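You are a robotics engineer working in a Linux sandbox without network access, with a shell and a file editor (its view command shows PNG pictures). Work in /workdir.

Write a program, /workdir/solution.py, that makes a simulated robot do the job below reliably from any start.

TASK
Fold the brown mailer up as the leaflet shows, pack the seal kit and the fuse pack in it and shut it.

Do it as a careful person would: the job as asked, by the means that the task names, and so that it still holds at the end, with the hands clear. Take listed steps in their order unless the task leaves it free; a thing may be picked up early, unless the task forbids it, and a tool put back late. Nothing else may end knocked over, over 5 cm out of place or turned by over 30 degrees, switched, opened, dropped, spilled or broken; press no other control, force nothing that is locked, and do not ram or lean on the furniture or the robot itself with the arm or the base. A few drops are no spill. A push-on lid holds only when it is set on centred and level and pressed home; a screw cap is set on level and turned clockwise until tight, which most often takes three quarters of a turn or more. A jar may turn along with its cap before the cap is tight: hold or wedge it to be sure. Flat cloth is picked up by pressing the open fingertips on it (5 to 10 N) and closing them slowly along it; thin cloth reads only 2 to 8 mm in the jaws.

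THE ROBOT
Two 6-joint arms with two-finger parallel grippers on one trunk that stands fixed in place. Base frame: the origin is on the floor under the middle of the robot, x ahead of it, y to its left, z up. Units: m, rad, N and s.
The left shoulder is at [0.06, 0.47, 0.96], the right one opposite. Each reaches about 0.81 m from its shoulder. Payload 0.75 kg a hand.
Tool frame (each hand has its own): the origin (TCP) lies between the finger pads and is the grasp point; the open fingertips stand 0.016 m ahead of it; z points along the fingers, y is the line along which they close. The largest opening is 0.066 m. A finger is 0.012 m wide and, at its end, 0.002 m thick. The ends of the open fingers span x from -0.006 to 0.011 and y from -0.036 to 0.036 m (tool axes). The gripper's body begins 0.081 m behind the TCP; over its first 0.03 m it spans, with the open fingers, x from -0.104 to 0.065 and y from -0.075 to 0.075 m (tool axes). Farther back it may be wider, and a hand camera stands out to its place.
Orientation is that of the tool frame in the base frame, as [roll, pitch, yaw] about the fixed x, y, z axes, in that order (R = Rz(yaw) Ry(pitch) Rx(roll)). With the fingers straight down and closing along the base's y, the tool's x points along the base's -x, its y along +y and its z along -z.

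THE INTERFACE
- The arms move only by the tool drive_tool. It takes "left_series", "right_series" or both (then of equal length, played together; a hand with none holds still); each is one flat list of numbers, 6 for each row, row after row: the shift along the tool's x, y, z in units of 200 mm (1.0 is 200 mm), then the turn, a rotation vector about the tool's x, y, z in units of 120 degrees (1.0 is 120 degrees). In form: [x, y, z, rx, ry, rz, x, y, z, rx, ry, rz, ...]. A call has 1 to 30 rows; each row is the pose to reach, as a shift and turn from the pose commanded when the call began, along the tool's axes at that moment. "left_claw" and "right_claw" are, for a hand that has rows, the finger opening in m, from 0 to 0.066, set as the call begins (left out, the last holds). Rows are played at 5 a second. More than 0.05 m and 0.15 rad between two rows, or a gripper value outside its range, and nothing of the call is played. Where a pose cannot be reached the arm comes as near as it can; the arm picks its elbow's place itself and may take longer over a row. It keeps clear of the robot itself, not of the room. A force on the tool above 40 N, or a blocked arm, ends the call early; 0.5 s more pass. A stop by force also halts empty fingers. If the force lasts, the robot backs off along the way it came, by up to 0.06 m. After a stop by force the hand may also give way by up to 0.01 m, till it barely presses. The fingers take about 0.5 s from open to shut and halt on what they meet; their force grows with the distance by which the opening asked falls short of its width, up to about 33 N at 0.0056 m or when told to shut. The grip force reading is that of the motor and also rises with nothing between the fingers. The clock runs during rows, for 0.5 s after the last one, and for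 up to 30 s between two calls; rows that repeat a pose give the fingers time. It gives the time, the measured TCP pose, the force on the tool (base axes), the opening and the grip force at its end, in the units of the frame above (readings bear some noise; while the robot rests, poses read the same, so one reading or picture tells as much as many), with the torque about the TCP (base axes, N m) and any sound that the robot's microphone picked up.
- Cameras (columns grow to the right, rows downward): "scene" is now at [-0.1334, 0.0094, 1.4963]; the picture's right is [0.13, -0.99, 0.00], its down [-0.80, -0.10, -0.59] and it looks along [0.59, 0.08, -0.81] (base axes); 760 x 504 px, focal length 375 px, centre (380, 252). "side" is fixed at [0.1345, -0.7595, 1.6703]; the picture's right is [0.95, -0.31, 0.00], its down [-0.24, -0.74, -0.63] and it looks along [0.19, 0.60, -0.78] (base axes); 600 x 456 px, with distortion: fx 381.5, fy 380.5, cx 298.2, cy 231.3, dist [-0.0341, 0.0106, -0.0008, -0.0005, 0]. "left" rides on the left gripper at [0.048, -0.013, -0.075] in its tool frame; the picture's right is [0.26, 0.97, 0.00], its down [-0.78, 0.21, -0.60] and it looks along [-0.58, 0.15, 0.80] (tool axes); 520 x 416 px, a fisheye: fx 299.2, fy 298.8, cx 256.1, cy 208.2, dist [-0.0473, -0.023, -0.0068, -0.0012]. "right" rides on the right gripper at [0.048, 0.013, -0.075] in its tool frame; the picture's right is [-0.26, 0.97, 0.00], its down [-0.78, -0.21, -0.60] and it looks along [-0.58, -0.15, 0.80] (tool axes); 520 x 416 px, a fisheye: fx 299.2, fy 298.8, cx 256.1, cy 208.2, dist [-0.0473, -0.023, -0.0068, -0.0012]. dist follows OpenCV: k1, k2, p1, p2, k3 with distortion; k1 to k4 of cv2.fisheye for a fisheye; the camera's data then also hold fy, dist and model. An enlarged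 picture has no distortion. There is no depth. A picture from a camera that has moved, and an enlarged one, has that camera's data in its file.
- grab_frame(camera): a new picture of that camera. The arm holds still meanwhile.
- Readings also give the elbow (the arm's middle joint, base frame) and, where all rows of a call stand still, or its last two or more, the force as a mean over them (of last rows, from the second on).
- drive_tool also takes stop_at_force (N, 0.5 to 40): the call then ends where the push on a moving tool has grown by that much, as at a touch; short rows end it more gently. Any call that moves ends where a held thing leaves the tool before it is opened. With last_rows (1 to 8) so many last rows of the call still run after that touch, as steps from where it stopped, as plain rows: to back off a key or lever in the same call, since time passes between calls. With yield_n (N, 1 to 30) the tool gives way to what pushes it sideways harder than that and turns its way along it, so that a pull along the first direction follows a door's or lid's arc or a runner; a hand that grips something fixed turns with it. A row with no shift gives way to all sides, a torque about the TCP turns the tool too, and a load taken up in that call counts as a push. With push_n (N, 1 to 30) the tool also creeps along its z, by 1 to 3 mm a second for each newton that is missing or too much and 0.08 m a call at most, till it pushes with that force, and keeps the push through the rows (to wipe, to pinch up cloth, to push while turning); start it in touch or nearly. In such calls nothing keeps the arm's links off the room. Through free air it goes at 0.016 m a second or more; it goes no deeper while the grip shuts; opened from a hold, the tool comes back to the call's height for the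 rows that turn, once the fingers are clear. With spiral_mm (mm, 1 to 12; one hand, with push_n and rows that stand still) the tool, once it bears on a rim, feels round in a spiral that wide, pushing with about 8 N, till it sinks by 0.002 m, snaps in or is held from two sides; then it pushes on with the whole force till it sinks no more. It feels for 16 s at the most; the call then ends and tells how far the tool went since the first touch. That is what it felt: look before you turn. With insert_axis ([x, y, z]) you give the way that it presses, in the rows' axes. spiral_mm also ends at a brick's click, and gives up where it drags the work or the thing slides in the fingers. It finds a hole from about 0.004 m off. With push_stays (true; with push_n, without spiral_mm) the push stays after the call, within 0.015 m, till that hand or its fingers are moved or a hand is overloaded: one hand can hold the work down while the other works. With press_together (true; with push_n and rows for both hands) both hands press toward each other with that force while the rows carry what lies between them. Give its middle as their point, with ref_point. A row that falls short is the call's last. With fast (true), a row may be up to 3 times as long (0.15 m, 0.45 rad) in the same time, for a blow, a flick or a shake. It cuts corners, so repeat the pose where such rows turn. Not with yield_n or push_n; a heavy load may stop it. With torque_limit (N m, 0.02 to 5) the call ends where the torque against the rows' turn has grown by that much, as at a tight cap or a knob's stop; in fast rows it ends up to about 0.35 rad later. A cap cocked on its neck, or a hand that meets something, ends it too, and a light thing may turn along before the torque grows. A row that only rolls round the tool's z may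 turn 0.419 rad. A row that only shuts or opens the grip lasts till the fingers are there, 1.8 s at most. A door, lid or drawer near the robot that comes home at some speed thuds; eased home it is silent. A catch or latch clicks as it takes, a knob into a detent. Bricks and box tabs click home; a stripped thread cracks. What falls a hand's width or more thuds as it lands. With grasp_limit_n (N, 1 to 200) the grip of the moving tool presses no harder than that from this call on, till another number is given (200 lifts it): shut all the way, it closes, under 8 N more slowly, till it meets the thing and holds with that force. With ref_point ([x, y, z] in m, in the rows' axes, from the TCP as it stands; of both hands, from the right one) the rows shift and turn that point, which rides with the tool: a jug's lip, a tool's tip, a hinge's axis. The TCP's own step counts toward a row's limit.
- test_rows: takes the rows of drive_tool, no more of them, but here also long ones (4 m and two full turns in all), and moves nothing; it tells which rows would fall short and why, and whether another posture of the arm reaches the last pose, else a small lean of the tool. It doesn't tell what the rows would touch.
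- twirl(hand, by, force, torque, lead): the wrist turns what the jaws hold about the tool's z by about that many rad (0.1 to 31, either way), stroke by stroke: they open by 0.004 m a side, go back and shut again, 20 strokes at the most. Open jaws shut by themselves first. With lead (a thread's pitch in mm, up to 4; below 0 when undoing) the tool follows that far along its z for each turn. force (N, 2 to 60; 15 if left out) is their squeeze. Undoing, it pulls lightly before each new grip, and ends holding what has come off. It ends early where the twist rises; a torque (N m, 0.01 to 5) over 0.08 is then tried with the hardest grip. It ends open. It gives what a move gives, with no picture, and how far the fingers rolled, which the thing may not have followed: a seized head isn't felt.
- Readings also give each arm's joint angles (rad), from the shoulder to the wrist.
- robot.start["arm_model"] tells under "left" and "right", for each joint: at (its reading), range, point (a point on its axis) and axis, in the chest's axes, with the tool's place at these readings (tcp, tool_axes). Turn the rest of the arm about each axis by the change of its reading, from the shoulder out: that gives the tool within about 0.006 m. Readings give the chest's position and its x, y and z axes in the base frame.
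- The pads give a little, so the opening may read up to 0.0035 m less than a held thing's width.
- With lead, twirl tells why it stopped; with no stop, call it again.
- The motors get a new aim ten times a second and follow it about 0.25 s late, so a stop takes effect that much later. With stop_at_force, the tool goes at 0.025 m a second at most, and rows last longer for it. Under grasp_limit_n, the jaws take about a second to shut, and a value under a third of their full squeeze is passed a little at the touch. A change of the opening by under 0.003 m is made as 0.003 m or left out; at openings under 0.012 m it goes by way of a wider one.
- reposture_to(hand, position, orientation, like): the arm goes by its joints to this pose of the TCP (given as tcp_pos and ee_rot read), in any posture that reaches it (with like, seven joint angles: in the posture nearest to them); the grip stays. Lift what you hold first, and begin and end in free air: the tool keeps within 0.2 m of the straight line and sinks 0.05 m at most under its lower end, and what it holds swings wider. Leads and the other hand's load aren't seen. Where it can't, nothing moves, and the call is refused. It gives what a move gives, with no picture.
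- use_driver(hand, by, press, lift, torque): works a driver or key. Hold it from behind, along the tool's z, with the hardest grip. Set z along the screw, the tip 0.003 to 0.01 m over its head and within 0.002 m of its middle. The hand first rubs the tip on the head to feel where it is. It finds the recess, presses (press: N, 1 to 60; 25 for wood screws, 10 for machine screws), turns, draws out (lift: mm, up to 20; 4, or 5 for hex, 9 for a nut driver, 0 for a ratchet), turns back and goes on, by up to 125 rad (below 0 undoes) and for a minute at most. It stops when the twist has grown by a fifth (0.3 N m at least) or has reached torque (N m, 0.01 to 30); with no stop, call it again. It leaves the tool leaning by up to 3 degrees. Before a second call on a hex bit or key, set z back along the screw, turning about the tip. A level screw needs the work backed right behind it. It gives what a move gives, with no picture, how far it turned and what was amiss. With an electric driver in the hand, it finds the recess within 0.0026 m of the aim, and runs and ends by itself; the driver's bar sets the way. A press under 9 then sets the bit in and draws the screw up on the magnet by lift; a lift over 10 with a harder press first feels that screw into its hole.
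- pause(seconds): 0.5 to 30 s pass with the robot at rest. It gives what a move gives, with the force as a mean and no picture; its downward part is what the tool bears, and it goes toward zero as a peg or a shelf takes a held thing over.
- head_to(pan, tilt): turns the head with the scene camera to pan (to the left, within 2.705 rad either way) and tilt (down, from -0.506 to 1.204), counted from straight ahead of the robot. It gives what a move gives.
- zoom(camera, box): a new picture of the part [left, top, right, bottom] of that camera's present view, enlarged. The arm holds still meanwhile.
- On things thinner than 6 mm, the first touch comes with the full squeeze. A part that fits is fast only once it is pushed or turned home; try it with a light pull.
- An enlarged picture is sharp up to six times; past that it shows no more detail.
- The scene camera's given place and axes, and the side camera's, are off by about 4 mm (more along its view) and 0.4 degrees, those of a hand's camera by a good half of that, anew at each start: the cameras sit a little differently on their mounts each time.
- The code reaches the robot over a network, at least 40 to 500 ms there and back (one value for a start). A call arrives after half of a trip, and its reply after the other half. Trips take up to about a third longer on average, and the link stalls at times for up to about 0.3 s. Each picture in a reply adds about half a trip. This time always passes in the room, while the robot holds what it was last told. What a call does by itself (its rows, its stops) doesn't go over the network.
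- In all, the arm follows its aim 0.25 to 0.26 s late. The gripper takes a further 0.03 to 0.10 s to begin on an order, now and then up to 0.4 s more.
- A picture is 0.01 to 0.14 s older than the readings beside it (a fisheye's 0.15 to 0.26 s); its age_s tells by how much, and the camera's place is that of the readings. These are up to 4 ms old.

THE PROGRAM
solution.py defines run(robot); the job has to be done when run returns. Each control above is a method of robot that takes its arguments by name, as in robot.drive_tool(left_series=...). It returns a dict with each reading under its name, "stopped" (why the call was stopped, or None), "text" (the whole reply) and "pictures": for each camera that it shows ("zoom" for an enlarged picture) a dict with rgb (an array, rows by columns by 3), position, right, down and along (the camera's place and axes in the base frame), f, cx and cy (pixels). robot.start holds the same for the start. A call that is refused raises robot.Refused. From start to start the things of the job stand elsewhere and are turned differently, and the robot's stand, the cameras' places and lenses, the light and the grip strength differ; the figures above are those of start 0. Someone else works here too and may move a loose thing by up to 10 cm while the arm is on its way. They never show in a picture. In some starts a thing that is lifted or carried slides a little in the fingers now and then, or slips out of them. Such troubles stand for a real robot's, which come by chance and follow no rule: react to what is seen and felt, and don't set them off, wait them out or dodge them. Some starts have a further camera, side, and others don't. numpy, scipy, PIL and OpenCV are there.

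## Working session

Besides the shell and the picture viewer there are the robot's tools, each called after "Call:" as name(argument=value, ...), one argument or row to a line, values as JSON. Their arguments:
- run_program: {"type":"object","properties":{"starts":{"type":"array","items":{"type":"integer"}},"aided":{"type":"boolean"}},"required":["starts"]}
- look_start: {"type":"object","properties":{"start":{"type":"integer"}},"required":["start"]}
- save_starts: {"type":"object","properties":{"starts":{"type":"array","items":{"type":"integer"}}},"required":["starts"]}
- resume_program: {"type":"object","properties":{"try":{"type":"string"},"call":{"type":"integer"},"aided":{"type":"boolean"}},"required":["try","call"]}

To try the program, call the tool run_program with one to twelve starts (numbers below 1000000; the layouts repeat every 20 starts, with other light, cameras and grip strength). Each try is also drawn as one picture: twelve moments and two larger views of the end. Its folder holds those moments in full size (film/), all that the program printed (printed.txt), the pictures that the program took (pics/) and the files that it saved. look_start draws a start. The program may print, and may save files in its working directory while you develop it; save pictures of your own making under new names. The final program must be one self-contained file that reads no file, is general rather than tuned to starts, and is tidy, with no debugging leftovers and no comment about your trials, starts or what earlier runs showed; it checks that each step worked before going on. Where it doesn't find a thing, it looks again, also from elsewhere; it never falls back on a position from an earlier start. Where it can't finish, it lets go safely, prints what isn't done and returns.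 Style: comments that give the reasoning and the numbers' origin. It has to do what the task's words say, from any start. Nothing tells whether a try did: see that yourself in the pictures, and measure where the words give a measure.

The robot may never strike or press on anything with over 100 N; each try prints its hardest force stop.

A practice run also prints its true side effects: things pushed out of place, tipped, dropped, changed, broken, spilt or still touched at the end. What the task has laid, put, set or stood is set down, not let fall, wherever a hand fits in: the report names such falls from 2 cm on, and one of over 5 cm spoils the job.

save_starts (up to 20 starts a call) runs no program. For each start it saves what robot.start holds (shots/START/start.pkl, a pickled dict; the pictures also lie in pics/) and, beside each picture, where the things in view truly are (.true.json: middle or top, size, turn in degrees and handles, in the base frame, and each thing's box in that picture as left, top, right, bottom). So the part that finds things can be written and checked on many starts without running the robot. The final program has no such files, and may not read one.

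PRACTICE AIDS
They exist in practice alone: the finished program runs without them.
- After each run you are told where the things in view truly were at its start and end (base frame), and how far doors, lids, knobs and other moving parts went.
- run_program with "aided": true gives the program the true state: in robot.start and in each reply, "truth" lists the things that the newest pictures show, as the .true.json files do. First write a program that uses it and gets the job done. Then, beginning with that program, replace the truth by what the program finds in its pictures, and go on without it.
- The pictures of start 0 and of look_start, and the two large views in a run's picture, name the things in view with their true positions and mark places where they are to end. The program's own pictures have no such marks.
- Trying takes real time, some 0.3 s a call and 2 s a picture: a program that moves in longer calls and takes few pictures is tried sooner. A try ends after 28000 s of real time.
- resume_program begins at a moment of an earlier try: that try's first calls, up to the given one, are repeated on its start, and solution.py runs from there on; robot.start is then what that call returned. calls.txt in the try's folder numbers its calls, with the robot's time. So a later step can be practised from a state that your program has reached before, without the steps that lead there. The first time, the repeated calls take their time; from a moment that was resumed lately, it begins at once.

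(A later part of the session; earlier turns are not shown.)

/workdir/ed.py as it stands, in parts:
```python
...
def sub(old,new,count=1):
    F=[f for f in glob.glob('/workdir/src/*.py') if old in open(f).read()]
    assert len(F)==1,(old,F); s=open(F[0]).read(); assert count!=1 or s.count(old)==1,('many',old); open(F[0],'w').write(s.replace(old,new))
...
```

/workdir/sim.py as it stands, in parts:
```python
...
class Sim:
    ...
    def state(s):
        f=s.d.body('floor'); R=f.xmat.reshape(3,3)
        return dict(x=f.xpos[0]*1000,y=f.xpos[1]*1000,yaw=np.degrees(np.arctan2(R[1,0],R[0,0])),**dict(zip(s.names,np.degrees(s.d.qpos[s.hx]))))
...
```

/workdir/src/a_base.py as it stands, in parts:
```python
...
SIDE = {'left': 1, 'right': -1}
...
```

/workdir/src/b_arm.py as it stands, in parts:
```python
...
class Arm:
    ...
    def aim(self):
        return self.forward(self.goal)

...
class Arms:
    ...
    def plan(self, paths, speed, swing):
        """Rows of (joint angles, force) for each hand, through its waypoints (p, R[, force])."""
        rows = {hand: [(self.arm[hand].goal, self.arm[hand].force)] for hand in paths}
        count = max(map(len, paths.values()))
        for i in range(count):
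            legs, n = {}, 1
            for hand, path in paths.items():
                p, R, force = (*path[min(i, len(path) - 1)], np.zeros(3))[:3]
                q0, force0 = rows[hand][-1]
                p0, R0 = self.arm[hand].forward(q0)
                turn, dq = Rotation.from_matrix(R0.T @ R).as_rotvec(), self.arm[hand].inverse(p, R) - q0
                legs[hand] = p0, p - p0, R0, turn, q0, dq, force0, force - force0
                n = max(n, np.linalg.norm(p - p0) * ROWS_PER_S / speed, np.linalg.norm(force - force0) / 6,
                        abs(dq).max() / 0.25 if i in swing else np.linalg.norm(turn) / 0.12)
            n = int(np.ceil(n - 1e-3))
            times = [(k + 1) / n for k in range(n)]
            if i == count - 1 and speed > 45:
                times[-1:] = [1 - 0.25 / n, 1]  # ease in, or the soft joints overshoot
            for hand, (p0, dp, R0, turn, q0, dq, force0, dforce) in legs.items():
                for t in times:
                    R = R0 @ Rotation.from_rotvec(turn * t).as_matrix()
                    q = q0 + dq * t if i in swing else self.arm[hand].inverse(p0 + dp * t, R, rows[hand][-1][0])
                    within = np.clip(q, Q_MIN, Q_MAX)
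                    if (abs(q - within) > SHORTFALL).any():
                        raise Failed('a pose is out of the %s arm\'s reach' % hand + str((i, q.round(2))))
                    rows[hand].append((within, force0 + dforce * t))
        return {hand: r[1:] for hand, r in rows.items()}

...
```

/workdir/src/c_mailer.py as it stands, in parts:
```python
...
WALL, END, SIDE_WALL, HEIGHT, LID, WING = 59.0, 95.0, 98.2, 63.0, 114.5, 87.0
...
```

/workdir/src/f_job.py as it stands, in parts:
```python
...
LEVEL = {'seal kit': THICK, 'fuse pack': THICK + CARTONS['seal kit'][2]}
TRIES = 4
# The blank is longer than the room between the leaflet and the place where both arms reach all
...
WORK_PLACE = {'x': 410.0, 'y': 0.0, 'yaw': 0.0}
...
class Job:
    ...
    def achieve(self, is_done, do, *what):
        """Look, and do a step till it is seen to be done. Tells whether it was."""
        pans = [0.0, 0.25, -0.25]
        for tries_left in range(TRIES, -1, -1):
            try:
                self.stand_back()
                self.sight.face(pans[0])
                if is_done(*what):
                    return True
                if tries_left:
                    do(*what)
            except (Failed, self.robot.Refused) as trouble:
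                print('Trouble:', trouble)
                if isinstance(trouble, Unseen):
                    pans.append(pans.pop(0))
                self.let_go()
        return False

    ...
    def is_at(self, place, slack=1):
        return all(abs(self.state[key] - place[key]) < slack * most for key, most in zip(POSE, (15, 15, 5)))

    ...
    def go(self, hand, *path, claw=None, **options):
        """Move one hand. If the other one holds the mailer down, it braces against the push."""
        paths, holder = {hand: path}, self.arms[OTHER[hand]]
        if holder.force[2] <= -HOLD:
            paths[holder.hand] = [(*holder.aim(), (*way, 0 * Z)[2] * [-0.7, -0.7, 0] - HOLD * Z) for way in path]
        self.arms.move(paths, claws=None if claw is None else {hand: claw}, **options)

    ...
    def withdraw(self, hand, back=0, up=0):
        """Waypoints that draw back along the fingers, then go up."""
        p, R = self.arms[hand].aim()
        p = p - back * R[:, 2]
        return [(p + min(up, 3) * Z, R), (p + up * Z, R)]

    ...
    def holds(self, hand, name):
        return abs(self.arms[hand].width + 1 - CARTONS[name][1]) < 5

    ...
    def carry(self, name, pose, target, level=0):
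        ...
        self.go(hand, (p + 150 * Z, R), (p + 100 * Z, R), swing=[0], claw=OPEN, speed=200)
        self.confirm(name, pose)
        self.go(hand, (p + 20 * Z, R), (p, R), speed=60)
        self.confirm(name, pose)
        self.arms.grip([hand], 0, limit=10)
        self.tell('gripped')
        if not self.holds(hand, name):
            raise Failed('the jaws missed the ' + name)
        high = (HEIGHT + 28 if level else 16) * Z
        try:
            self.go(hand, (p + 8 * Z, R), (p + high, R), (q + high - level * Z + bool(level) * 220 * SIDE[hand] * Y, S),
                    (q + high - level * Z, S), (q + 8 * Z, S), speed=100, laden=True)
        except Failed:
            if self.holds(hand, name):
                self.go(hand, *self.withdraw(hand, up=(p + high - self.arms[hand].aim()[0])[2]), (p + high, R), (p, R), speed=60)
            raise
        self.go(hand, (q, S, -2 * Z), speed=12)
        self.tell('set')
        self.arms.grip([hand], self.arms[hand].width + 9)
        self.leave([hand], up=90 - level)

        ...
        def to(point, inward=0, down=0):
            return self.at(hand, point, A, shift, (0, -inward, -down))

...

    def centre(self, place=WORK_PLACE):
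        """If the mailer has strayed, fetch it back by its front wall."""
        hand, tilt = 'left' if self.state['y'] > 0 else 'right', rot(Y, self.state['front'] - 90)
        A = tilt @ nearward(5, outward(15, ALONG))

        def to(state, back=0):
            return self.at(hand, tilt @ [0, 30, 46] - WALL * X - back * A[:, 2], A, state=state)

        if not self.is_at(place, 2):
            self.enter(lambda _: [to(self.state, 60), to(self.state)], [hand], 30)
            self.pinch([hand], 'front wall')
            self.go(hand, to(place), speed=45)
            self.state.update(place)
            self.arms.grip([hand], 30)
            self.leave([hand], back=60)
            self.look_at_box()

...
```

```bash
cd /workdir && cat src/e_sight.py; cat real.py over.py ed.py sm.sh
```

```text
# ---------------------------------------------------------------------------------------------
# Calibration
# ---------------------------------------------------------------------------------------------
DECK = corners((0, -600, 813), (184, 600, 836))
PAIRS = np.concatenate([RIM[k::9, :1] + (RIM[k::9, 2:] - RIM[k::9, :1]) * [[-d], [d]] for k, d in ((0, 5), (3, 13), (6, 28))])
# How far off each thing usually is: the joints' readings (rad), an arm's base, a hand's camera and the scene camera.
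JOINT_SPREAD = np.array([15, 15, 15, 40, 40, 40]) * 1e-3
BASE_SPREAD = np.array([4, 4, 1])
MOUNT_SPREAD = np.array([2.5, 2.5, 3.5, 0.25, 0.25, 0.25])
SCENE_SPREAD = np.array([4, 4, 7, 0.4, 0.4, 0.4])


def arm_bodies(arm):
    """Convex bodies that cover an arm with a margin, beginning with the two fingers."""
    p, R, _, joints = chain(arm.hand, arm.reading + arm.offset)
    sections = ((4, 10, (-4, 7)), (-30, 21, (0, 19)), (-63, 32, (4, 31)), (-92, 26, (4, 31)))
    hand = [np.array([(x, s * (arm.width / 2 + y), z) for z, half, ys in sections for x in (-half, half) for y in ys])
            for s in (-1, 1)]
    hand += [corners(*box) for box in (((-35, -80, -122), (35, 80, -86)), ((-35, -35, -216), (35, 35, -116)),
                                       ((-122, -27, -160), (0, 27, -100)), ((0, -30, -118), (72, 30, -80)))]
    links = [np.vstack([joints[i] + corners([-42] * 3, [42] * 3) for i in ends]) for ends in ((1, 2), (2, 3))]
    return [arm.shift + body for body in [p + part @ R.T for part in hand] + links]


class Sighting:
    """A picture of the flat blank, which tells where its camera truly was."""

    def __init__(self, view, hand=None, reading=None):
        self.view, self.hand, self.reading = view, hand, reading
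        if hand:
            p, R = chain(hand, reading)[:2]
            self.mount = (view.frame[0] - p) @ R, R.T @ view.frame[1]

    def camera(self, twist, offset, shift):
        if not self.hand:
            return twisted(self.view.frame, twist)
        p, R = chain(self.hand, self.reading + offset)[:2]
        return twisted((p + shift + R @ self.mount[0], R @ self.mount[1]), twist)

    def measure(self, frame, pose, reaches):
        rim = on_table(RIM, pose)
        twist, covariance, found = self.view.fit_edges(
            lambda twist: self.view.project(rim, twisted(frame, twist)), np.zeros(6), [10] * 3 + [3] * 3, reaches)
        origin, axes = twisted(frame, twist)
        self.seen = (origin - on_table(0 * Z, pose)) @ rot(Z, pose[2]), rot(Z, -pose[2]) @ axes
        # The links give a little, differently in each posture.
        slack = np.diag([0.4] * 3 + [0.15] * 3)**2 * bool(self.hand)
        self.weight, self.found = np.linalg.inv(np.linalg.cholesky(covariance + slack)), found.sum()

    def misfit(self, frame, pose):
        return self.weight @ twist_between((on_table(self.seen[0], pose), rot(Z, pose[2]) @ self.seen[1]), frame)


def adjust(sightings, pose):
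    """The errors that explain the sightings best.

    Gives the blank's pose and, for each camera, its twist on its mount, the offsets of its arm's
    joints and the shift of its arm's base.
    """
    spread = np.concatenate([(30, 30, 5), SCENE_SPREAD] + [MOUNT_SPREAD, JOINT_SPREAD, BASE_SPREAD] * 2)
    usual = np.r_[pose, np.zeros(36)]
    x, pairs = usual.copy(), on_table(PAIRS, pose)

    def errors(x):
        return {None: (x[3:9], None, None), 'left': np.split(x[9:24], [6, 12]), 'right': np.split(x[24:], [6, 12])}

    def misfits(x):
        error = errors(x)
        return np.concatenate([s.misfit(s.camera(*error[s.hand]), x[:3]) for s in sightings] + [(x - usual) / spread])

    for hand in SIDE:
        twist, offset, shift = errors(x)[hand]
        offset[:] = search(lambda trial: sum(s.view.contrast(s.view.project(pairs, s.camera(twist, trial, shift)))
                                             for s in sightings if s.hand == hand), offset, 3.2 * JOINT_SPREAD, 18)
    for reaches in ((14, 8, 4, 3), (5, 3, 3)):
        for s in sightings:
            s.measure(s.camera(*errors(x)[s.hand]), x[:3], reaches)
        x = least_squares(misfits, x, x_scale=spread, loss='cauchy', f_scale=reaches[0] / 2).x
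    agreeing = [s.hand for s, misfit in zip(sightings, misfits(x)[:-len(x)].reshape(-1, 6))
                if s.found > 70 and abs(misfit).max() < 4]
    if min(agreeing.count(hand) for hand in SIDE) < 5:
        raise Failed('the cameras do not agree on where the blank lies')
    return x[:3], errors(x)


# ---------------------------------------------------------------------------------------------
# Seeing the things
# ---------------------------------------------------------------------------------------------
# The cartons' sizes, in the order of packing: the smaller one lies on the larger one.
CARTONS = {'seal kit': (125, 52, 19), 'fuse pack': (110, 48, 18)}
# Weights for the logarithms of red, green and blue. Yellow differs from brown by its green.
HUES = {'seal kit': ((-1, 0, 1), False), 'fuse pack': ((-2, 3, -1), True)}


def carton_body(size, pose, level=0):
    return on_table(corners((-size[0] / 2, -size[1] / 2, level), (size[0] / 2, size[1] / 2, level + size[2])), pose)


def coloured(view, name):
    """Where the picture has more of a carton's hue than the table and the card have."""
    weights, warm = HUES[name]
    hue = np.log(view.rgb + 10) @ np.float32(weights)
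    return (hue > max(np.nanmedian(hue), -0.2) + 0.3) & ((view.warmth > 0) == warm)


class MailerFit:
    """Moves and folds the model of the mailer till its edges lie on those of a picture."""

    def __init__(self, view, state):
        self.view, self.eye, self.state = view, view.frame[0], dict(state)

    def misses(self, state):
        points, visible = edges_from(self.eye, state)
        return self.view.misses(points[visible])

    def agreement(self):
        distance, length = self.misses(self.state)
        return length[distance < 2.5].sum() / (length.sum() + 10)

    def search(self, ranges, tolerance=3, crowd=60):
        def score(values):
            distance, length = self.misses({**self.state, **dict(zip(ranges, values))})
            return length @ (np.exp(-distance / tolerance) - 0.45) - 0.05 * abs(values - now).sum()

        now = np.array([self.state[key] for key in ranges])
        low, high = np.array(list(ranges.values()), float).T
        best = search(score, (low + high) / 2, (high - low) / 2, 3 * len(ranges)**2, crowd // len(ranges))
        if score(best) > score(now) + 2:
            self.state.update(zip(ranges, best))

    def refine(self, folds):
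        keys, visible = [*POSE, *folds], edges_from(self.eye, self.state)[1]

        def rim(values):
            return self.view.project(edges_from(self.eye, {**self.state, **dict(zip(keys, values))})[0][visible])

        start = [self.state[key] for key in keys]
        self.state.update(zip(keys, self.view.fit_edges(rim, start, [5, 5, 2] + [3] * len(folds), (6, 3, 2), True)[0]))


class Sight:
    """Looks through the scene camera."""

    def __init__(self, robot, arms):
        self.robot, self.arms, self.twist = robot, arms, np.zeros(6)
        self.pan = self.whole = None

    def face(self, pan):
        if pan != self.pan:
            self.robot.head_to(pan=pan, tilt=0.95)
            self.pan, self.whole = pan, View(self.robot.grab_frame(camera='scene')['pictures']['scene'])

    def zoom(self, points, hidden=()):
        pixels = np.clip(self.whole.project(points), 0, self.whole.grey.shape[::-1])
        reply = self.robot.zoom(camera='scene', box=[int(v) for v in (*pixels.min(axis=0), *pixels.max(axis=0))])
        bodies = [body for hand in SIDE for body in arm_bodies(self.arms[hand])]
        return View(reply['pictures']['zoom'], [DECK, *bodies, *hidden], self.twist)

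    def blank(self):
        """A view of the flat blank, and its (x, y, yaw)."""
        view = self.zoom(corners((220, -380, TABLE), (680, 420, TABLE)))
        rough = search(lambda pose: view.contrast(view.project(on_table(PAIRS, pose))), (330, 0, 0), (180, 280, 55), 40, 150)
        pose, _, found = view.fit_edges(lambda pose: view.project(on_table(RIM, pose)), rough, (10, 10, 3), (8, 4, 3))
        if found.sum() < 150:
            raise Unseen('the flat blank is not in sight')
        return view, pose

    def mailer(self, expected, loose):
        """The mailer's pose and fold angles. Each group of loose folds is searched within its ranges."""
        for reach, effort in (((14, 14, 6), (5, 36)), ((130, 130, 40), (12, 180))):
            middle = np.array([expected['x'], expected['y'], TABLE])
            box = np.r_[corners((-150 - reach[0], -235 - reach[1], 0), (190, 235 + reach[1], 0)), [[150, 0, 245]]]
            fit = MailerFit(self.zoom(middle + box), expected)
            fit.search({key: (expected[key] - r, expected[key] + r) for key, r in zip(POSE, reach)}, *effort)
            for ranges in loose:
                fit.refine([key for group in loose for key in group])
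                fit.search(ranges)
            fit.refine([key for group in loose for key in group])
            self.debug = fit
            if fit.agreement() > 0.7:
                return fit.state
        raise Unseen('the mailer cannot be made out')

    def from_hand(self, hand):
        self.arms.wait(0.5)
        view = View(self.robot.grab_frame(camera=hand)['pictures'][hand], arm_bodies(self.arms[hand])[:2])
        return Sighting(view, hand, self.arms[hand].reading)

    def carton(self, name, around, turn=20, level=0, hidden=()):
        """A carton's (x, y, yaw) if it lies near a pose, on a level so far above the table."""
        size = CARTONS[name]
        view = self.zoom(carton_body((260, 260, 0), (*around[:2], 0), level), hidden)
        colour, blue = coloured(view, name), view.rgb[..., 2]
        label = (blue > 1.7 * np.nanpercentile(blue, 40)) & (abs(view.warmth - 0.05) < 0.15)
        mask = cv2.morphologyEx(np.uint8(colour | label), cv2.MORPH_CLOSE, np.ones((15, 15)))
        votes = np.float32(np.where(np.isnan(blue), 0, mask + colour * 1.0 - 0.5))

        def inside(pose):
            return cv2.fillConvexPoly(0 * mask, view.hull(carton_body(size, pose, level)), 1)

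        pose = search(lambda pose: cv2.sumElems(cv2.copyTo(votes, inside(pose)))[0], around, (50, 50, turn), 35)
        shown = (inside(pose) > 0) & (blue >= 0)
        self.debug = view, mask, mask[shown].sum() / (shown.sum() + 1), colour[shown].sum() / (shown.sum() + 1)
        return pose if mask[shown].sum() > 0.5 * shown.sum() and colour[shown].sum() > 0.2 * shown.sum() else None

    def find(self, name):
        """A carton's (x, y, yaw) on the table, looked for where its colour shows most."""
        view = self.zoom(corners((220, -560, TABLE), (760, 560, TABLE)))
        _, _, stats, middles = cv2.connectedComponentsWithStats(np.uint8(coloured(view, name)))
        blobs = [(area, x, y) for area, (x, y, _) in zip(stats[1:, -1], view.at_height(middles[1:], TABLE + 15))
                 if area > 30 and 150 < x < 800 and abs(y) < 600]
        for _, x, y in sorted(blobs, reverse=True)[:3]:
            pose = self.carton(name, (x, y, 0), 100)
            if pose is not None:
                return pose
        raise Unseen('the %s is not in sight' % name)


"""real.py [stay=RUN:n] stmts|file.py ... : build solution.py for an aided run (prints go to log.txt)"""
import sys,glob,pickle
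src=''.join(open(f).read() for f in sorted(glob.glob('src/*.py')))+open('over.py').read()
stay=[a[5:].split(':') for a in sys.argv if a.startswith('stay=')]; sys.argv=[a for a in sys.argv if not a.startswith('stay=')]
if stay:
    D=glob.glob(f'runs/{stay[0][0]}*')[0]; L=pickle.load(open(D+'/log.pkl','rb')); n=int(stay[0][1]); z=pickle.loads(L[n]); y=pickle.loads(L[n-1])
    for h in z[1]: z[1][h].update({k:y[1][h][k] for k in('command','goal','force','sense')})
    src+='\nSTAY=%r\n'%pickle.dumps(z)
else: src+='\nSTAY=None\n'
src+='''
import pickle,builtins,traceback
REAL=True; OUT=open('log.txt','w')
def print(*a): builtins.print(*a,file=OUT,flush=True)
def run(robot):
    j=Job(Spy(robot)); LAST['job']=j
    if STAY: restore(j,STAY)
    def side(): j.robot.zoom(camera='side',box=[190,100,400,260])
    def todo(a=0,b=99):
        for step in plan(j)[a:b]:
            print('#',LAST['n'],step[0])
            if not j.achieve(*step[1:]): print('GAVE UP'); return
        print('ALL DONE')
    try:
'''+''.join('        %s\n'%a for x in sys.argv[1:] for a in (open(x).read().splitlines() if x.endswith('.py') else [x]))+'''    except Failed as e: print('FAILED',e); j.tell('failed')
    except SystemExit: print('EXIT')
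    except Exception: print(traceback.format_exc()[-600:])
    finally: LAST['st']={}; j.tell('end',[(TR[n]['centre'],TR[n]['yaw']) for n in CARTONS]); pickle.dump(LOG,open('log.pkl','wb')); pickle.dump(SHOTS,open('shots.pkl','wb'))
'''
open('solution.py','w').write(src)
# ---- dev overlay: truth instead of vision
LONG={'front':'front wall','back':'back wall','lid':'lid','tuck':'tuck flap'}
for s_ in SIDE:
    for a_,b_ in(('front ear',)*2,('back ear',)*2,('wing','lid wing'),('outer','outer wall'),('top','wall top'),('inner','inner wall')): LONG[s_+' '+a_]=s_+' '+b_
TR={}; LAST={}
def remember(r):
    TR.update({t['name'].replace('brown mailer ',''):t for t in r.get('truth',[])}); LAST['n']=LAST.get('n',-1)+1; LAST['t']=r.get('time',LAST.get('t'))
    if r.get('pictures'): LAST['pic']=list(r['pictures'].values())[0]; LAST['seen']=[t['name'] for t in r.get('truth',[])]
    LAST['f']=[r.get(h+'_finger_force') for h in SIDE]
    if r.get('stopped'): print('STOP',LAST['n'],r['stopped'][:90])
    for k in r:
        if 'reach' in k or 'body' in k or 'sound' in k or 'heard' in k: print('  >',LAST['n'],k,str(r[k])[:100])
    return r
class Spy:
    def __init__(s,robot): s.r=robot; s.start=remember(robot.start); s.Refused=robot.Refused
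    def __getattr__(s,n): return lambda **k:(snapshot(),remember(getattr(s.r,n)(**k)))[1]
def true_state():
    m=TR['brown mailer']; psi=m['yaw']+90
    if 'left outer wall' in TR and 'right outer wall' in TR:
        d=np.array(TR['left outer wall']['pivot'])-TR['right outer wall']['pivot']; psi+=np.clip(np.degrees(np.arctan2(-d[0],d[1]))-psi,-.5,.5)
    return dict(x=m['centre'][0]*1000,y=m['centre'][1]*1000,yaw=psi,**{n:TR.get(l,{}).get('now',89. if n in('back','front') and TR.get('left outer wall',{}).get('now',0)>80 else 0.) for n,l in LONG.items()})
def brief(st): return '%.0f %.0f %.1f | '%(st['x'],st['y'],st['yaw'])+' '.join('%s=%.0f'%(''.join(w[0] for w in n.split()) if ' ' in n else n,st[n]) for n in LONG if abs(st[n]-LAST.get('st',{}).get(n,0))>1.5)
def tell(s,tag,*more):
    st=true_state(); print(LAST['n'],'%.0fs'%LAST['t'],tag,brief(st),'tilt %s'%TR['brown mailer']['tilt'] if TR['brown mailer']['tilt'] else '','w',*[round(s.arms[h].width) for h in SIDE],'e',*[round(np.linalg.norm(s.arms[h].pose()[0]-s.arms[h].aim()[0])) for h in SIDE],*more)
    LAST['st']={n:st[n] if abs(st[n]-LAST.get('st',{}).get(n,0))>1.5 else LAST.get('st',{}).get(n,0) for n in LONG}
FIX=[0,0,0,0,0]; SHOTS=[]
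def fix(x,y,yaw):
    p=rot(Z,FIX[4])@[x-FIX[0],y-FIX[1],0]; return p[0]+FIX[2],p[1]+FIX[3],yaw+FIX[4]
def fixed_state():
    st=true_state(); st['x'],st['y'],st['yaw']=fix(st['x'],st['y'],st['yaw']); return st
def true_item(n): return np.array(fix(TR[n]['centre'][0]*1000,TR[n]['centre'][1]*1000,TR[n]['yaw']))
import sys
def short(n): return ''.join(w[0] for w in n.split()) if ' ' in n else n
def caller():
    f=sys._getframe(2)
    while f.f_code.co_name in('look','look_at_side','look_at_box','look_at_wall','find','in_box','mailer','carton','zoom','blank'): f=f.f_back
    return f.f_code.co_name
def wrap(name):
    def deco(f): old=getattr(Sight,name); f.__code__=f.__code__.replace(co_name=name); setattr(Sight,name+'0',old); setattr(Sight,name,f)
    return deco
ARGS={}
@wrap('zoom')
def _(s,pts,hidden=()):
    v=s.zoom0(pts,hidden); p=dict(LAST['pic']); p['rgb']=cv2.imencode('.png',p['rgb'])[1]
    SHOTS.append(dict(tag=sys._getframe(1).f_code.co_name+' '+caller(),n=LAST['n'],pic=p,arms={h:dict(a.__dict__) for h,a in s.arms.arm.items()},twist=s.twist,state=fixed_state(),seen=LAST['seen'],hidden=hidden,args=ARGS.get('a'),items={n:true_item(n) for n in CARTONS if n in TR})); return v
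@wrap('mailer')
def _(s,expected,loose,*a):
    ARGS['a']=(dict(expected),loose,*a)
    if not REAL: tell(LAST['job'],caller()); return fixed_state()
    try: return s.mailer0(expected,loose,*a)
    finally:
        st,T=s.debug.state,fixed_state(); d=np.array([st[k]-T[k] for k in POSE])
        tell(LAST['job'],caller(),'q%.2f'%s.debug.agreement(),*([d.round(1)] if abs(d).max()>1.6 else []),*['%s~%.0f(%.0f)'%(short(k),st[k],T[k]) for g in loose for k in g if abs(st[k]-T[k])>5])
@wrap('carton')
def _(s,n,*a):
    ARGS['a']=(n,*a); p=s.carton0(n,*a); d=None if p is None else ((p-true_item(n)+90)%180-90).round(1)
    inb=np.hypot(*(true_item(n)[:2]-a[0][:2]))<60
    if (d is None and inb and caller()!='is_shut') or (d is not None and (abs(d).max()>2.5 or s.debug[2]<.8 or s.debug[3]<.17)): print(LAST['n'],'  see',n,caller(),d,'%.2f %.2f'%s.debug[2:],true_item(n).round())
    return p
cal0=Job.calibrate
def calibrate(s):
    cal0(s); st=true_state(); FIX[:]=st['x'],st['y'],s.state['x'],s.state['y'],s.state['yaw']-st['yaw']; print('cal',np.round(FIX,1),*[(s.arms[h].offset*1000).round() for h in SIDE])
Job.tell=tell; Job.calibrate=calibrate; REAL=False

def trace(j,shift=-33):
    go=j.go
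    def go2(hand,*a,**k):
        go(hand,*a,**k); e=j.arms[hand].pose()[0]-j.arms[hand].aim()[0]; print('   ',LAST['n'],hand,j.tip(hand,shift).round(1),'e',e.round(1),brief(true_state()))
    j.go=go2
Job.trace=trace
np.set_printoptions(suppress=True)

LOG={}
import pickle
def snapshot():
    j=LAST.get('job')
    if j: LOG[LAST['n']]=pickle.dumps((LAST['n'],{h:a.__dict__ for h,a in j.arms.arm.items()},{k:v for k,v in j.sight.__dict__.items() if k not in('robot','arms','whole','debug','pan')},{k:v for k,v in j.__dict__.items() if k not in('robot','arms','sight','go','look')},FIX,TR))
def restore(j,z):
    n,A,S,J,F,T=pickle.loads(z); LAST['n']+=n; FIX[:]=F; TR.update({**T,**TR}); j.sight.__dict__.update(S); j.__dict__.update(J)
    j.arms.commands_known=True
    for h in A: j.arms[h].__dict__.update(A[h])
"""helpers for editing the sources"""
import glob,re
def sub(old,new,count=1):
    F=[f for f in glob.glob('/workdir/src/*.py') if old in open(f).read()]
    assert len(F)==1,(old,F); s=open(F[0]).read(); assert count!=1 or s.count(old)==1,('many',old); open(F[0],'w').write(s.replace(old,new))
def put(new,name=None):
    """replace a def by name (first def in new), keeping its place"""
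    new=new.strip('\n')+'\n'; m=re.search(r'^( *)def (\w+)',new,re.M); ind,name=m[1],name or m[2]
    pat=re.compile(r'^%sdef %s\(.*?\n(?=\n*(?: {0,%d}\S|\Z))'%(ind,name,len(ind)),re.M|re.S)
    F=[f for f in glob.glob('/workdir/src/*.py') if pat.search(open(f).read())]; assert len(F)==1,(name,F)
    s=open(F[0]).read(); assert len(pat.findall(s))==1,name; open(F[0],'w').write(pat.sub(lambda _:new,s))
#!/bin/bash
# sm.sh [pattern]: short summary of the newest run
cd /workdir; date; N=$(ls runs | sort -V | tail -1 | cut -d_ -f1)
for D in runs/${N}_*; do echo "== $D"; grep -E "Trouble|GAVE|ALL DONE|EXIT|Error${1:+|$1}" $D/log.txt | sed 's/ [0-9]*s / /' | cut -c1-130 | head -${2:-14}; done
```

```bash
cd /workdir && cp -r src bak/src_090 && cat > tmp/e.py <<'EOF'
from ed import *
sub("TRIES = 4","TRIES = 5")
sub("except (Failed, self.robot.Refused) as trouble:","except (Failed, ValueError, self.robot.Refused) as trouble:")
sub(""" % hand + str((i, q.round(2))))""",""" % hand)""")
sub("""        high = (HEIGHT + 28 if level else 16) * Z
        try:
            self.go(hand, (p + 8 * Z, R), (p + high, R), (q + high - level * Z + bool(level) * 220 * SIDE[hand] * Y, S),
                    (q + high - level * Z, S), (q + 8 * Z, S), speed=100, laden=True)
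        except Failed:
            if self.holds(hand, name):
                self.go(hand, *self.withdraw(hand, up=(p + high - self.arms[hand].aim()[0])[2]), (p + high, R), (p, R), speed=60)
            raise
""","""        low, high, below = 16 * Z, (HEIGHT + 28 if level else 16) * Z, q - level * Z
        near = below + bool(level) * 220 * SIDE[hand] * Y
        corner = (near + low, S) if (p - near)[1] * SIDE[hand] > 0 else (p + high, R)
        try:
            self.go(hand, (p + 8 * Z, R), (p + low, R), corner, (near + high, S), (below + high, S), (q + 8 * Z, S),
                    speed=100, laden=True)
        except Failed:
            if self.holds(hand, name):
                rise = (p + high - self.arms[hand].aim()[0])[2]
                self.go(hand, *self.withdraw(hand, up=rise), (p + high, R), (p, R), speed=60)
            raise
""")
sub("def centre(self, place=WORK_PLACE):","def centre(self):")
sub("if not self.is_at(place, 2):","if not self.is_at(WORK_PLACE, 2):")
sub("self.go(hand, to(place), speed=45)\n            self.state.update(place)","self.go(hand, to(WORK_PLACE), speed=45)\n            self.state.update(WORK_PLACE)")
EOF
PYTHONPATH=. python tmp/e.py && cp -r src bak/src_pretidy && cat runs/083_start21/log.txt | cut -c1-150 | head -120; ls runs/083_start21
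```

```text
# 0 find the blank
cal [298.   -2.  297.   -1.8   0.1] [  4.  -2.  17.   1.  -9. -14.] [-4.  4. -9. 27.  1. 25.]
# 52 lay the seal kit aside
62 104s gripped 298 -2 -24.0 |   w 51 66 e 2 3
64 110s set 298 -2 -24.0 |   w 51 66 e 3 3
# 69 lay the fuse pack aside
79 135s gripped 298 -2 -24.0 |   w 60 47 e 3 3
81 140s set 298 -2 -24.0 |   w 60 47 e 3 4
# 86 lay the blank straight
# 96 raise the back wall
98 174s is_raised 300 1 -0.5 |   w 66 66 e 2 3 q0.97
102 192s   z 1.4 300 1 -0.5 |   w 66 0 e 3 6
103 195s   met [-1.3 -1.6  0.4] 300 1 -0.5 |   w 66 0 e 2 6
105 201s pried 300 1 -0.5 | lbe=27  w 66 0 e 2 6
112 221s lifted 300 1 -0.3 | back=92 lid=-47 lbe=-4  w 2 0 e 2 6
115 227s lift_wall 300 1 -0.5 | back=81 lid=-25 lbe=-1  w 2 0 e 1 4 q0.97
117 236s both 299 1 -0.5 |   w 2 2 e 1 1
118 239s carried 409 -3 0.3 |   w 2 2 e 1 2
120 244s pushed 407 -2 -0.3 | back=117 lbe=-29 rbe=-29  w 2 2 e 7 7
121 257s over 408 -2 -0.3 |   w 2 2 e 7 6
127 270s is_raised 410 -1 -0.6 | back=82 lid=-23 lbe=-1 rbe=-10  w 24 24 e 2 3 q0.97
# 127 raise the front wall
129 276s is_raised 410 -1 -0.6 |   w 24 24 e 3 4 q0.97
133 294s   z 1.6 410 -1 -0.6 |   w 66 0 e 3 6
134 296s   met [-1.9 -1.6  0.5] 410 -1 -0.6 |   w 66 0 e 3 6
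136 302s pried 410 -1 -0.6 | lfe=26  w 66 0 e 3 6
143 320s lifted 410 -1 -0.9 | front=94 lfe=-5  w 2 0 e 3 6
146 326s lift_wall 411 -2 -0.5 | front=81 lfe=-1 tilt 1 w 2 0 e 1 2 q0.96 [1.8 0.6 0.2]
149 340s both 412 -1 -0.3 |  tilt 1 w 2 2 e 1 3
150 342s carried 413 -1 -0.6 |  tilt 1 w 2 2 e 1 2
152 346s pushed 413 -3 -0.3 | front=148 lfe=-24 rfe=-24  w 3 3 e 6 6
153 359s over 413 -2 -0.3 |   w 3 3 e 6 5
159 372s is_raised 414 -2 -0.6 | front=80 lfe=-2 rfe=-9  w 24 24 e 1 2 q0.96
# 159 fold the left ears and side wall
161 377s is_locked 414 -2 -0.6 |   w 24 24 e 2 2 q0.97
166 400s ear 414 -2 -0.6 | back=69 lbe=129  w 0 0 e 2 5
169 411s ear 414 -2 -0.6 | front=72 lfe=140 lbe=69  w 0 0 e 5 5
172 416s fold_ears 414 -2 -0.6 | lfe=75  w 0 0 e 1 4 q0.96
174 426s   z 0.4 414 -2 -0.6 |   w 66 0 e 2 4
175 428s   met [-1.3 -0.4  0.4] 414 -2 -0.6 |   w 66 0 e 1 4
177 435s pried 414 -2 -0.6 | li=17  w 66 0 e 1 4
182 448s lift_side 414 -2 -0.6 | lo=47  w 40 0 e 1 4 q0.95
186 463s held [-4.7 75.4 72. ] 414 -2 -0.6 | front=69 back=66 lfe=104 lbe=104 lo=93 lt=48 li=36  w 40 0 e 6 4
190 472s pulled 413 -3 -1.2 | front=89 lfe=90 lbe=99 lo=90 lt=50 li=38  w 40 2 e 5 2
196 483s pulled 414 -3 -0.9 | lbe=90 li=37 rbe=-12  w 40 2 e 5 3
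198 487s down [-3.  86.8 62.2] 414 -3 -0.9 | lo=88 lt=98 li=23  w 33 2 e 3 3
200 495s bent [-2.7 85.8 60.4] 414 -3 -0.9 |   w 35 2 e 2 3
201 498s over [-8.2 69.3 47.7] 413 -3 -0.5 | lo=90 li=35  w 32 2 e 1 3
205 506s low 414 -2 0.5 | back=90 li=60 rbe=-10  w 32 30 e 3 3
206 508s pinched 417 -9 -0.9 | lt=70 li=110  w 11 30 e 5 3
  > 208 heard click, click
209 514s dragged 416 -8 -0.6 | lt=80 li=100  w 12 30 e 7 3
213 522s is_locked 416 -9 -0.5 |   w 66 30 e 3 2 q0.96
# 213 fold the right ears and side wall
215 526s is_locked 416 -9 -0.5 |   w 66 30 e 3 2 q0.96
221 551s ear 416 -9 -0.5 | rbe=154  w 0 0 e 3 3
225 566s ear 416 -9 -0.5 | rfe=172 rbe=90  w 0 0 e 3 4
228 571s fold_ears 416 -9 -0.5 | rfe=101  w 0 0 e 3 2 q0.97
230 580s   z -0.4 416 -9 -0.5 |   w 0 66 e 3 2
231 582s   met [-2.8 -0.6 -0.1] 416 -9 -0.6 |   w 0 66 e 3 3
233 590s pried 416 -9 -0.6 | rt=2 ri=11  w 0 66 e 3 2
238 603s lift_side 416 -9 -0.5 | ro=90 rt=4 ri=13  w 0 40 e 3 2 q0.96 ro~47(90)
241 614s held [-4.4 68.5 68.5] 416 -9 -0.5 | rbe=92 rt=61 ri=28  w 0 41 e 3 2
243 618s down [-3.1 85.4 61.8] 416 -8 -0.6 | rbe=90 rt=93 ri=18  w 0 33 e 3 3
245 626s bent [-3.3 84.9 60.2] 416 -8 -0.6 | rt=98 ri=16  w 0 34 e 2 3
246 628s over [-7.5 68.6 48.9] 416 -8 -0.6 | rfe=98 ri=27  w 0 32 e 2 2
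249 637s low 416 -8 -0.5 | rfe=94 ri=58  w 0 32 e 2 3
250 638s pinched 418 -1 0.3 | rfe=90 rt=70 ri=110  w 0 11 e 2 3
  > 252 heard click, click
253 643s dragged 418 -2 0.0 | rt=80 ri=100  w 0 12 e 2 6
257 651s is_locked 418 -2 0.0 |   w 0 66 e 3 4 q0.96
# 257 pack the seal kit
259 655s is_packed 418 -2 0.0 |   w 0 66 e 3 4 q0.96
267 670s gripped 418 -2 0.0 |   w 52 66 e 2 4
270 680s set 418 -2 0.0 |   w 52 66 e 2 4
274 689s is_packed 417 -1 0.5 |   w 60 66 e 1 4 q0.96
# 275 pack the fuse pack
277 694s is_packed 417 -1 0.5 |   w 60 66 e 2 4 q0.96
285 710s gripped 417 -1 0.3 |   w 60 48 e 2 3
288 720s set 417 -1 0.3 |   w 60 48 e 2 5
292 728s is_packed 417 -1 0.3 |   w 60 57 e 2 3 q0.96
# 293 shut the lid
296 733s is_shut 417 -1 0.3 |   w 60 57 e 2 3 q0.96
301 753s in 417 -3 1.5 | lid=-18 lw=88 rw=90  w 2 2 e 4 5
306 762s tuck_in 411 1 5.3 | back=91 lid=52  w 40 2 e 3 4 q0.92 [-2.3 -0.2  0.2]
313 782s held 410 0 5.5 | rw=88  w 2 0 e 2 13
315 793s over 410 2 5.5 | tuck=95  w 4 0 e 9 12
319 803s rest 408 1 5.2 | lid=43 tuck=55  w 20 0 e 2 2
321 816s pushed 408 1 5.2 | lid=48 tuck=125  w 0 0 e 4 3
322 819s entered 408 1 5.2 | lid=75 tuck=104  w 0 0 e 5 6
323 821s let 408 1 5.2 | tuck=101  w 0 0 e 1 6
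324 825s down 408 1 5.2 | lid=90 tuck=90  w 0 0 e 1 6
328 833s is_shut 408 1 5.2 |   w 0 0 e 0 3 q0.91 tuck~84(90) lw~82(89)
ALL DONE
328 833s end 408 1 5.2 | front=89 back=91 lid=90 tuck=90 lfe=90 lbe=90 lw=89 lo=90 lt=80 li=99 rfe=90 rbe=90 rw=89 ro=90 rt=81 ri=99  w 0 0 e 0 3 [([0
calls.txt
film
film.png
log.pkl
log.txt
pics
printed.txt
shots.pkl
solution.py
```

```bash
cd /workdir && python real.py stay=083_start21:323 "j.state.update(lid=90,tuck=89)" "j.leave(up=50)" "todo(10)" && sed -n 322,326p runs/083_start21/calls.txt | cut -c1-100
```

```text
322 819.3 s drive_tool
323 821.3 s drive_tool
324 825.4 s drive_tool
325 829.2 s drive_tool
326 832.9 s drive_tool
```

Call:
resume_program(
  try="083_start21",
  call=323,
  aided=true,
)

```text
start 21: the program ran to its end; ended at 833 s after 6 calls; force stops 0; side effects: none; picture: runs/091_start21/film.png
truly, at the start (base frame, m): brown mailer middle [0.298, -0.002, 0.741], turned -114.0 degrees; seal kit middle [0.359, 0.281, 0.749], turned -19.0 degrees; brown mailer inside top [0.301, -0.004, 0.743], turned -114.0 degrees; fuse pack middle [0.522, -0.251, 0.749], turned -89.0 degrees; brown mailer right lid wing middle [0.417, -0.176, 0.741], turned to 0.0 degrees (shut 90.0, open 0.0); brown mailer right back ear middle [0.33, -0.149, 0.741], turned to 0.0 degrees (shut 90.0, open 0.0); brown mailer left inner wall middle [0.379, 0.18, 0.741], turned to 0.0 degrees (shut 90.0, open 0.0); brown mailer lid middle [0.462, -0.075, 0.741], turned to -0.0 degrees (shut 90.0, open 0.0); brown mailer back wall middle [0.381, -0.039, 0.741], turned to -0.0 degrees (shut 90.0, open 0.0); brown mailer left wall top middle [0.365, 0.148, 0.741], turned to 0.0 degrees (shut 90.0, open 0.0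); brown mailer right outer wall middle [0.245, -0.121, 0.741], turned to -0.0 degrees (shut 90.0, open 0.0); brown mailer left outer wall middle [0.351, 0.116, 0.741], turned to -0.0 degrees (shut 90.0, open 0.0); brown mailer right wall top middle [0.231, -0.153, 0.741], turned to 0.0 degrees (shut 90.0, open 0.0); brown mailer left front ear middle [0.266, 0.145, 0.741], turned to -0.0 degrees (shut 90.0, open 0.0); brown mailer right inner wall middle [0.217, -0.184, 0.741], turned to 0.0 degrees (shut 90.0, open 0.0); brown mailer tuck flap middle [0.54, -0.11, 0.741], turned to -0.0 degrees (shut 90.0, open 0.0)
truly, at the end (base frame, m): brown mailer middle [0.408, 0.001, 0.741], turned -85.0 degrees; seal kit middle [0.407, 0.004, 0.752], turned -85.0 degrees; brown mailer inside top [0.412, 0.002, 0.743], turned -85.0 degrees; fuse pack middle [0.406, -0.002, 0.771], turned -85.0 degrees
truly, parts that move: brown mailer right lid wing turns from 90 (shut) to 0 (open) degrees: 0 at the start, 0 to 93.7 on the way, 88.7 at the end; brown mailer right back ear turns from 90 (shut) to 0 (open) degrees: 0 at the start, -29 to 154.1 on the way, 89.5 at the end; brown mailer left inner wall turns from 90 (shut) to 0 (open) degrees: 0 at the start, 0 to 109.9 on the way, 98.9 at the end; brown mailer lid turns from 90 (shut) to 0 (open) degrees: -0 at the start, -47.2 to 75.1 on the way, 75.1 at the end; brown mailer back wall turns from 90 (shut) to 0 (open) degrees: -0 at the start, -0 to 117.1 on the way, 91.2 at the end; brown mailer left wall top turns from 90 (shut) to 0 (open) degrees: 0 at the start, 0 to 99.1 on the way, 80.4 at the end; brown mailer right outer wall turns from 90 (shut) to 0 (open) degrees: -0 at the start, -0.1 to 90.4 on the way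, 89.6 at the end; brown mailer left outer wall turns from 90 (shut) to 0 (open) degrees: -0 at the start, -0 to 99.8 on the way, 89.6 at the end
```

```bash
cd /workdir && cat runs/091_start21/log.txt | cut -c1-250; cat runs/091_start21/calls.txt | tail -8; ls runs/091_start21/pics | tail -3
```

```text
# 324 shut the lid
329 830s is_shut 408 1 5.2 | front=90 back=91 lid=75 tuck=101 lfe=90 lbe=90 lw=89 lo=90 lt=80 li=99 rfe=90 rbe=90 rw=89 ro=90 rt=81 ri=99  w 0 0 e 2 2 q0.92 lid~91(75) rw~83(89)
ALL DONE
329 830s end 408 1 5.2 | front=90 back=91 lid=75 tuck=101 lfe=90 lbe=90 lw=89 lo=90 lt=80 li=99 rfe=90 rbe=90 rw=89 ro=90 rt=81 ri=99  w 0 0 e 2 2 [([0.407, 0.004, 0.752], -85.0), ([0.406, -0.002, 0.771], -85.0)]
322 819.3 s drive_tool
323 821.3 s drive_tool
324 825.2 s drive_tool
325 828.9 s drive_tool
326 830.4 s head_to
327 830.7 s grab_frame
328 831.4 s zoom
329 832.7 s zoom
378_zoom.png
379_zoom.json
379_zoom.png
```

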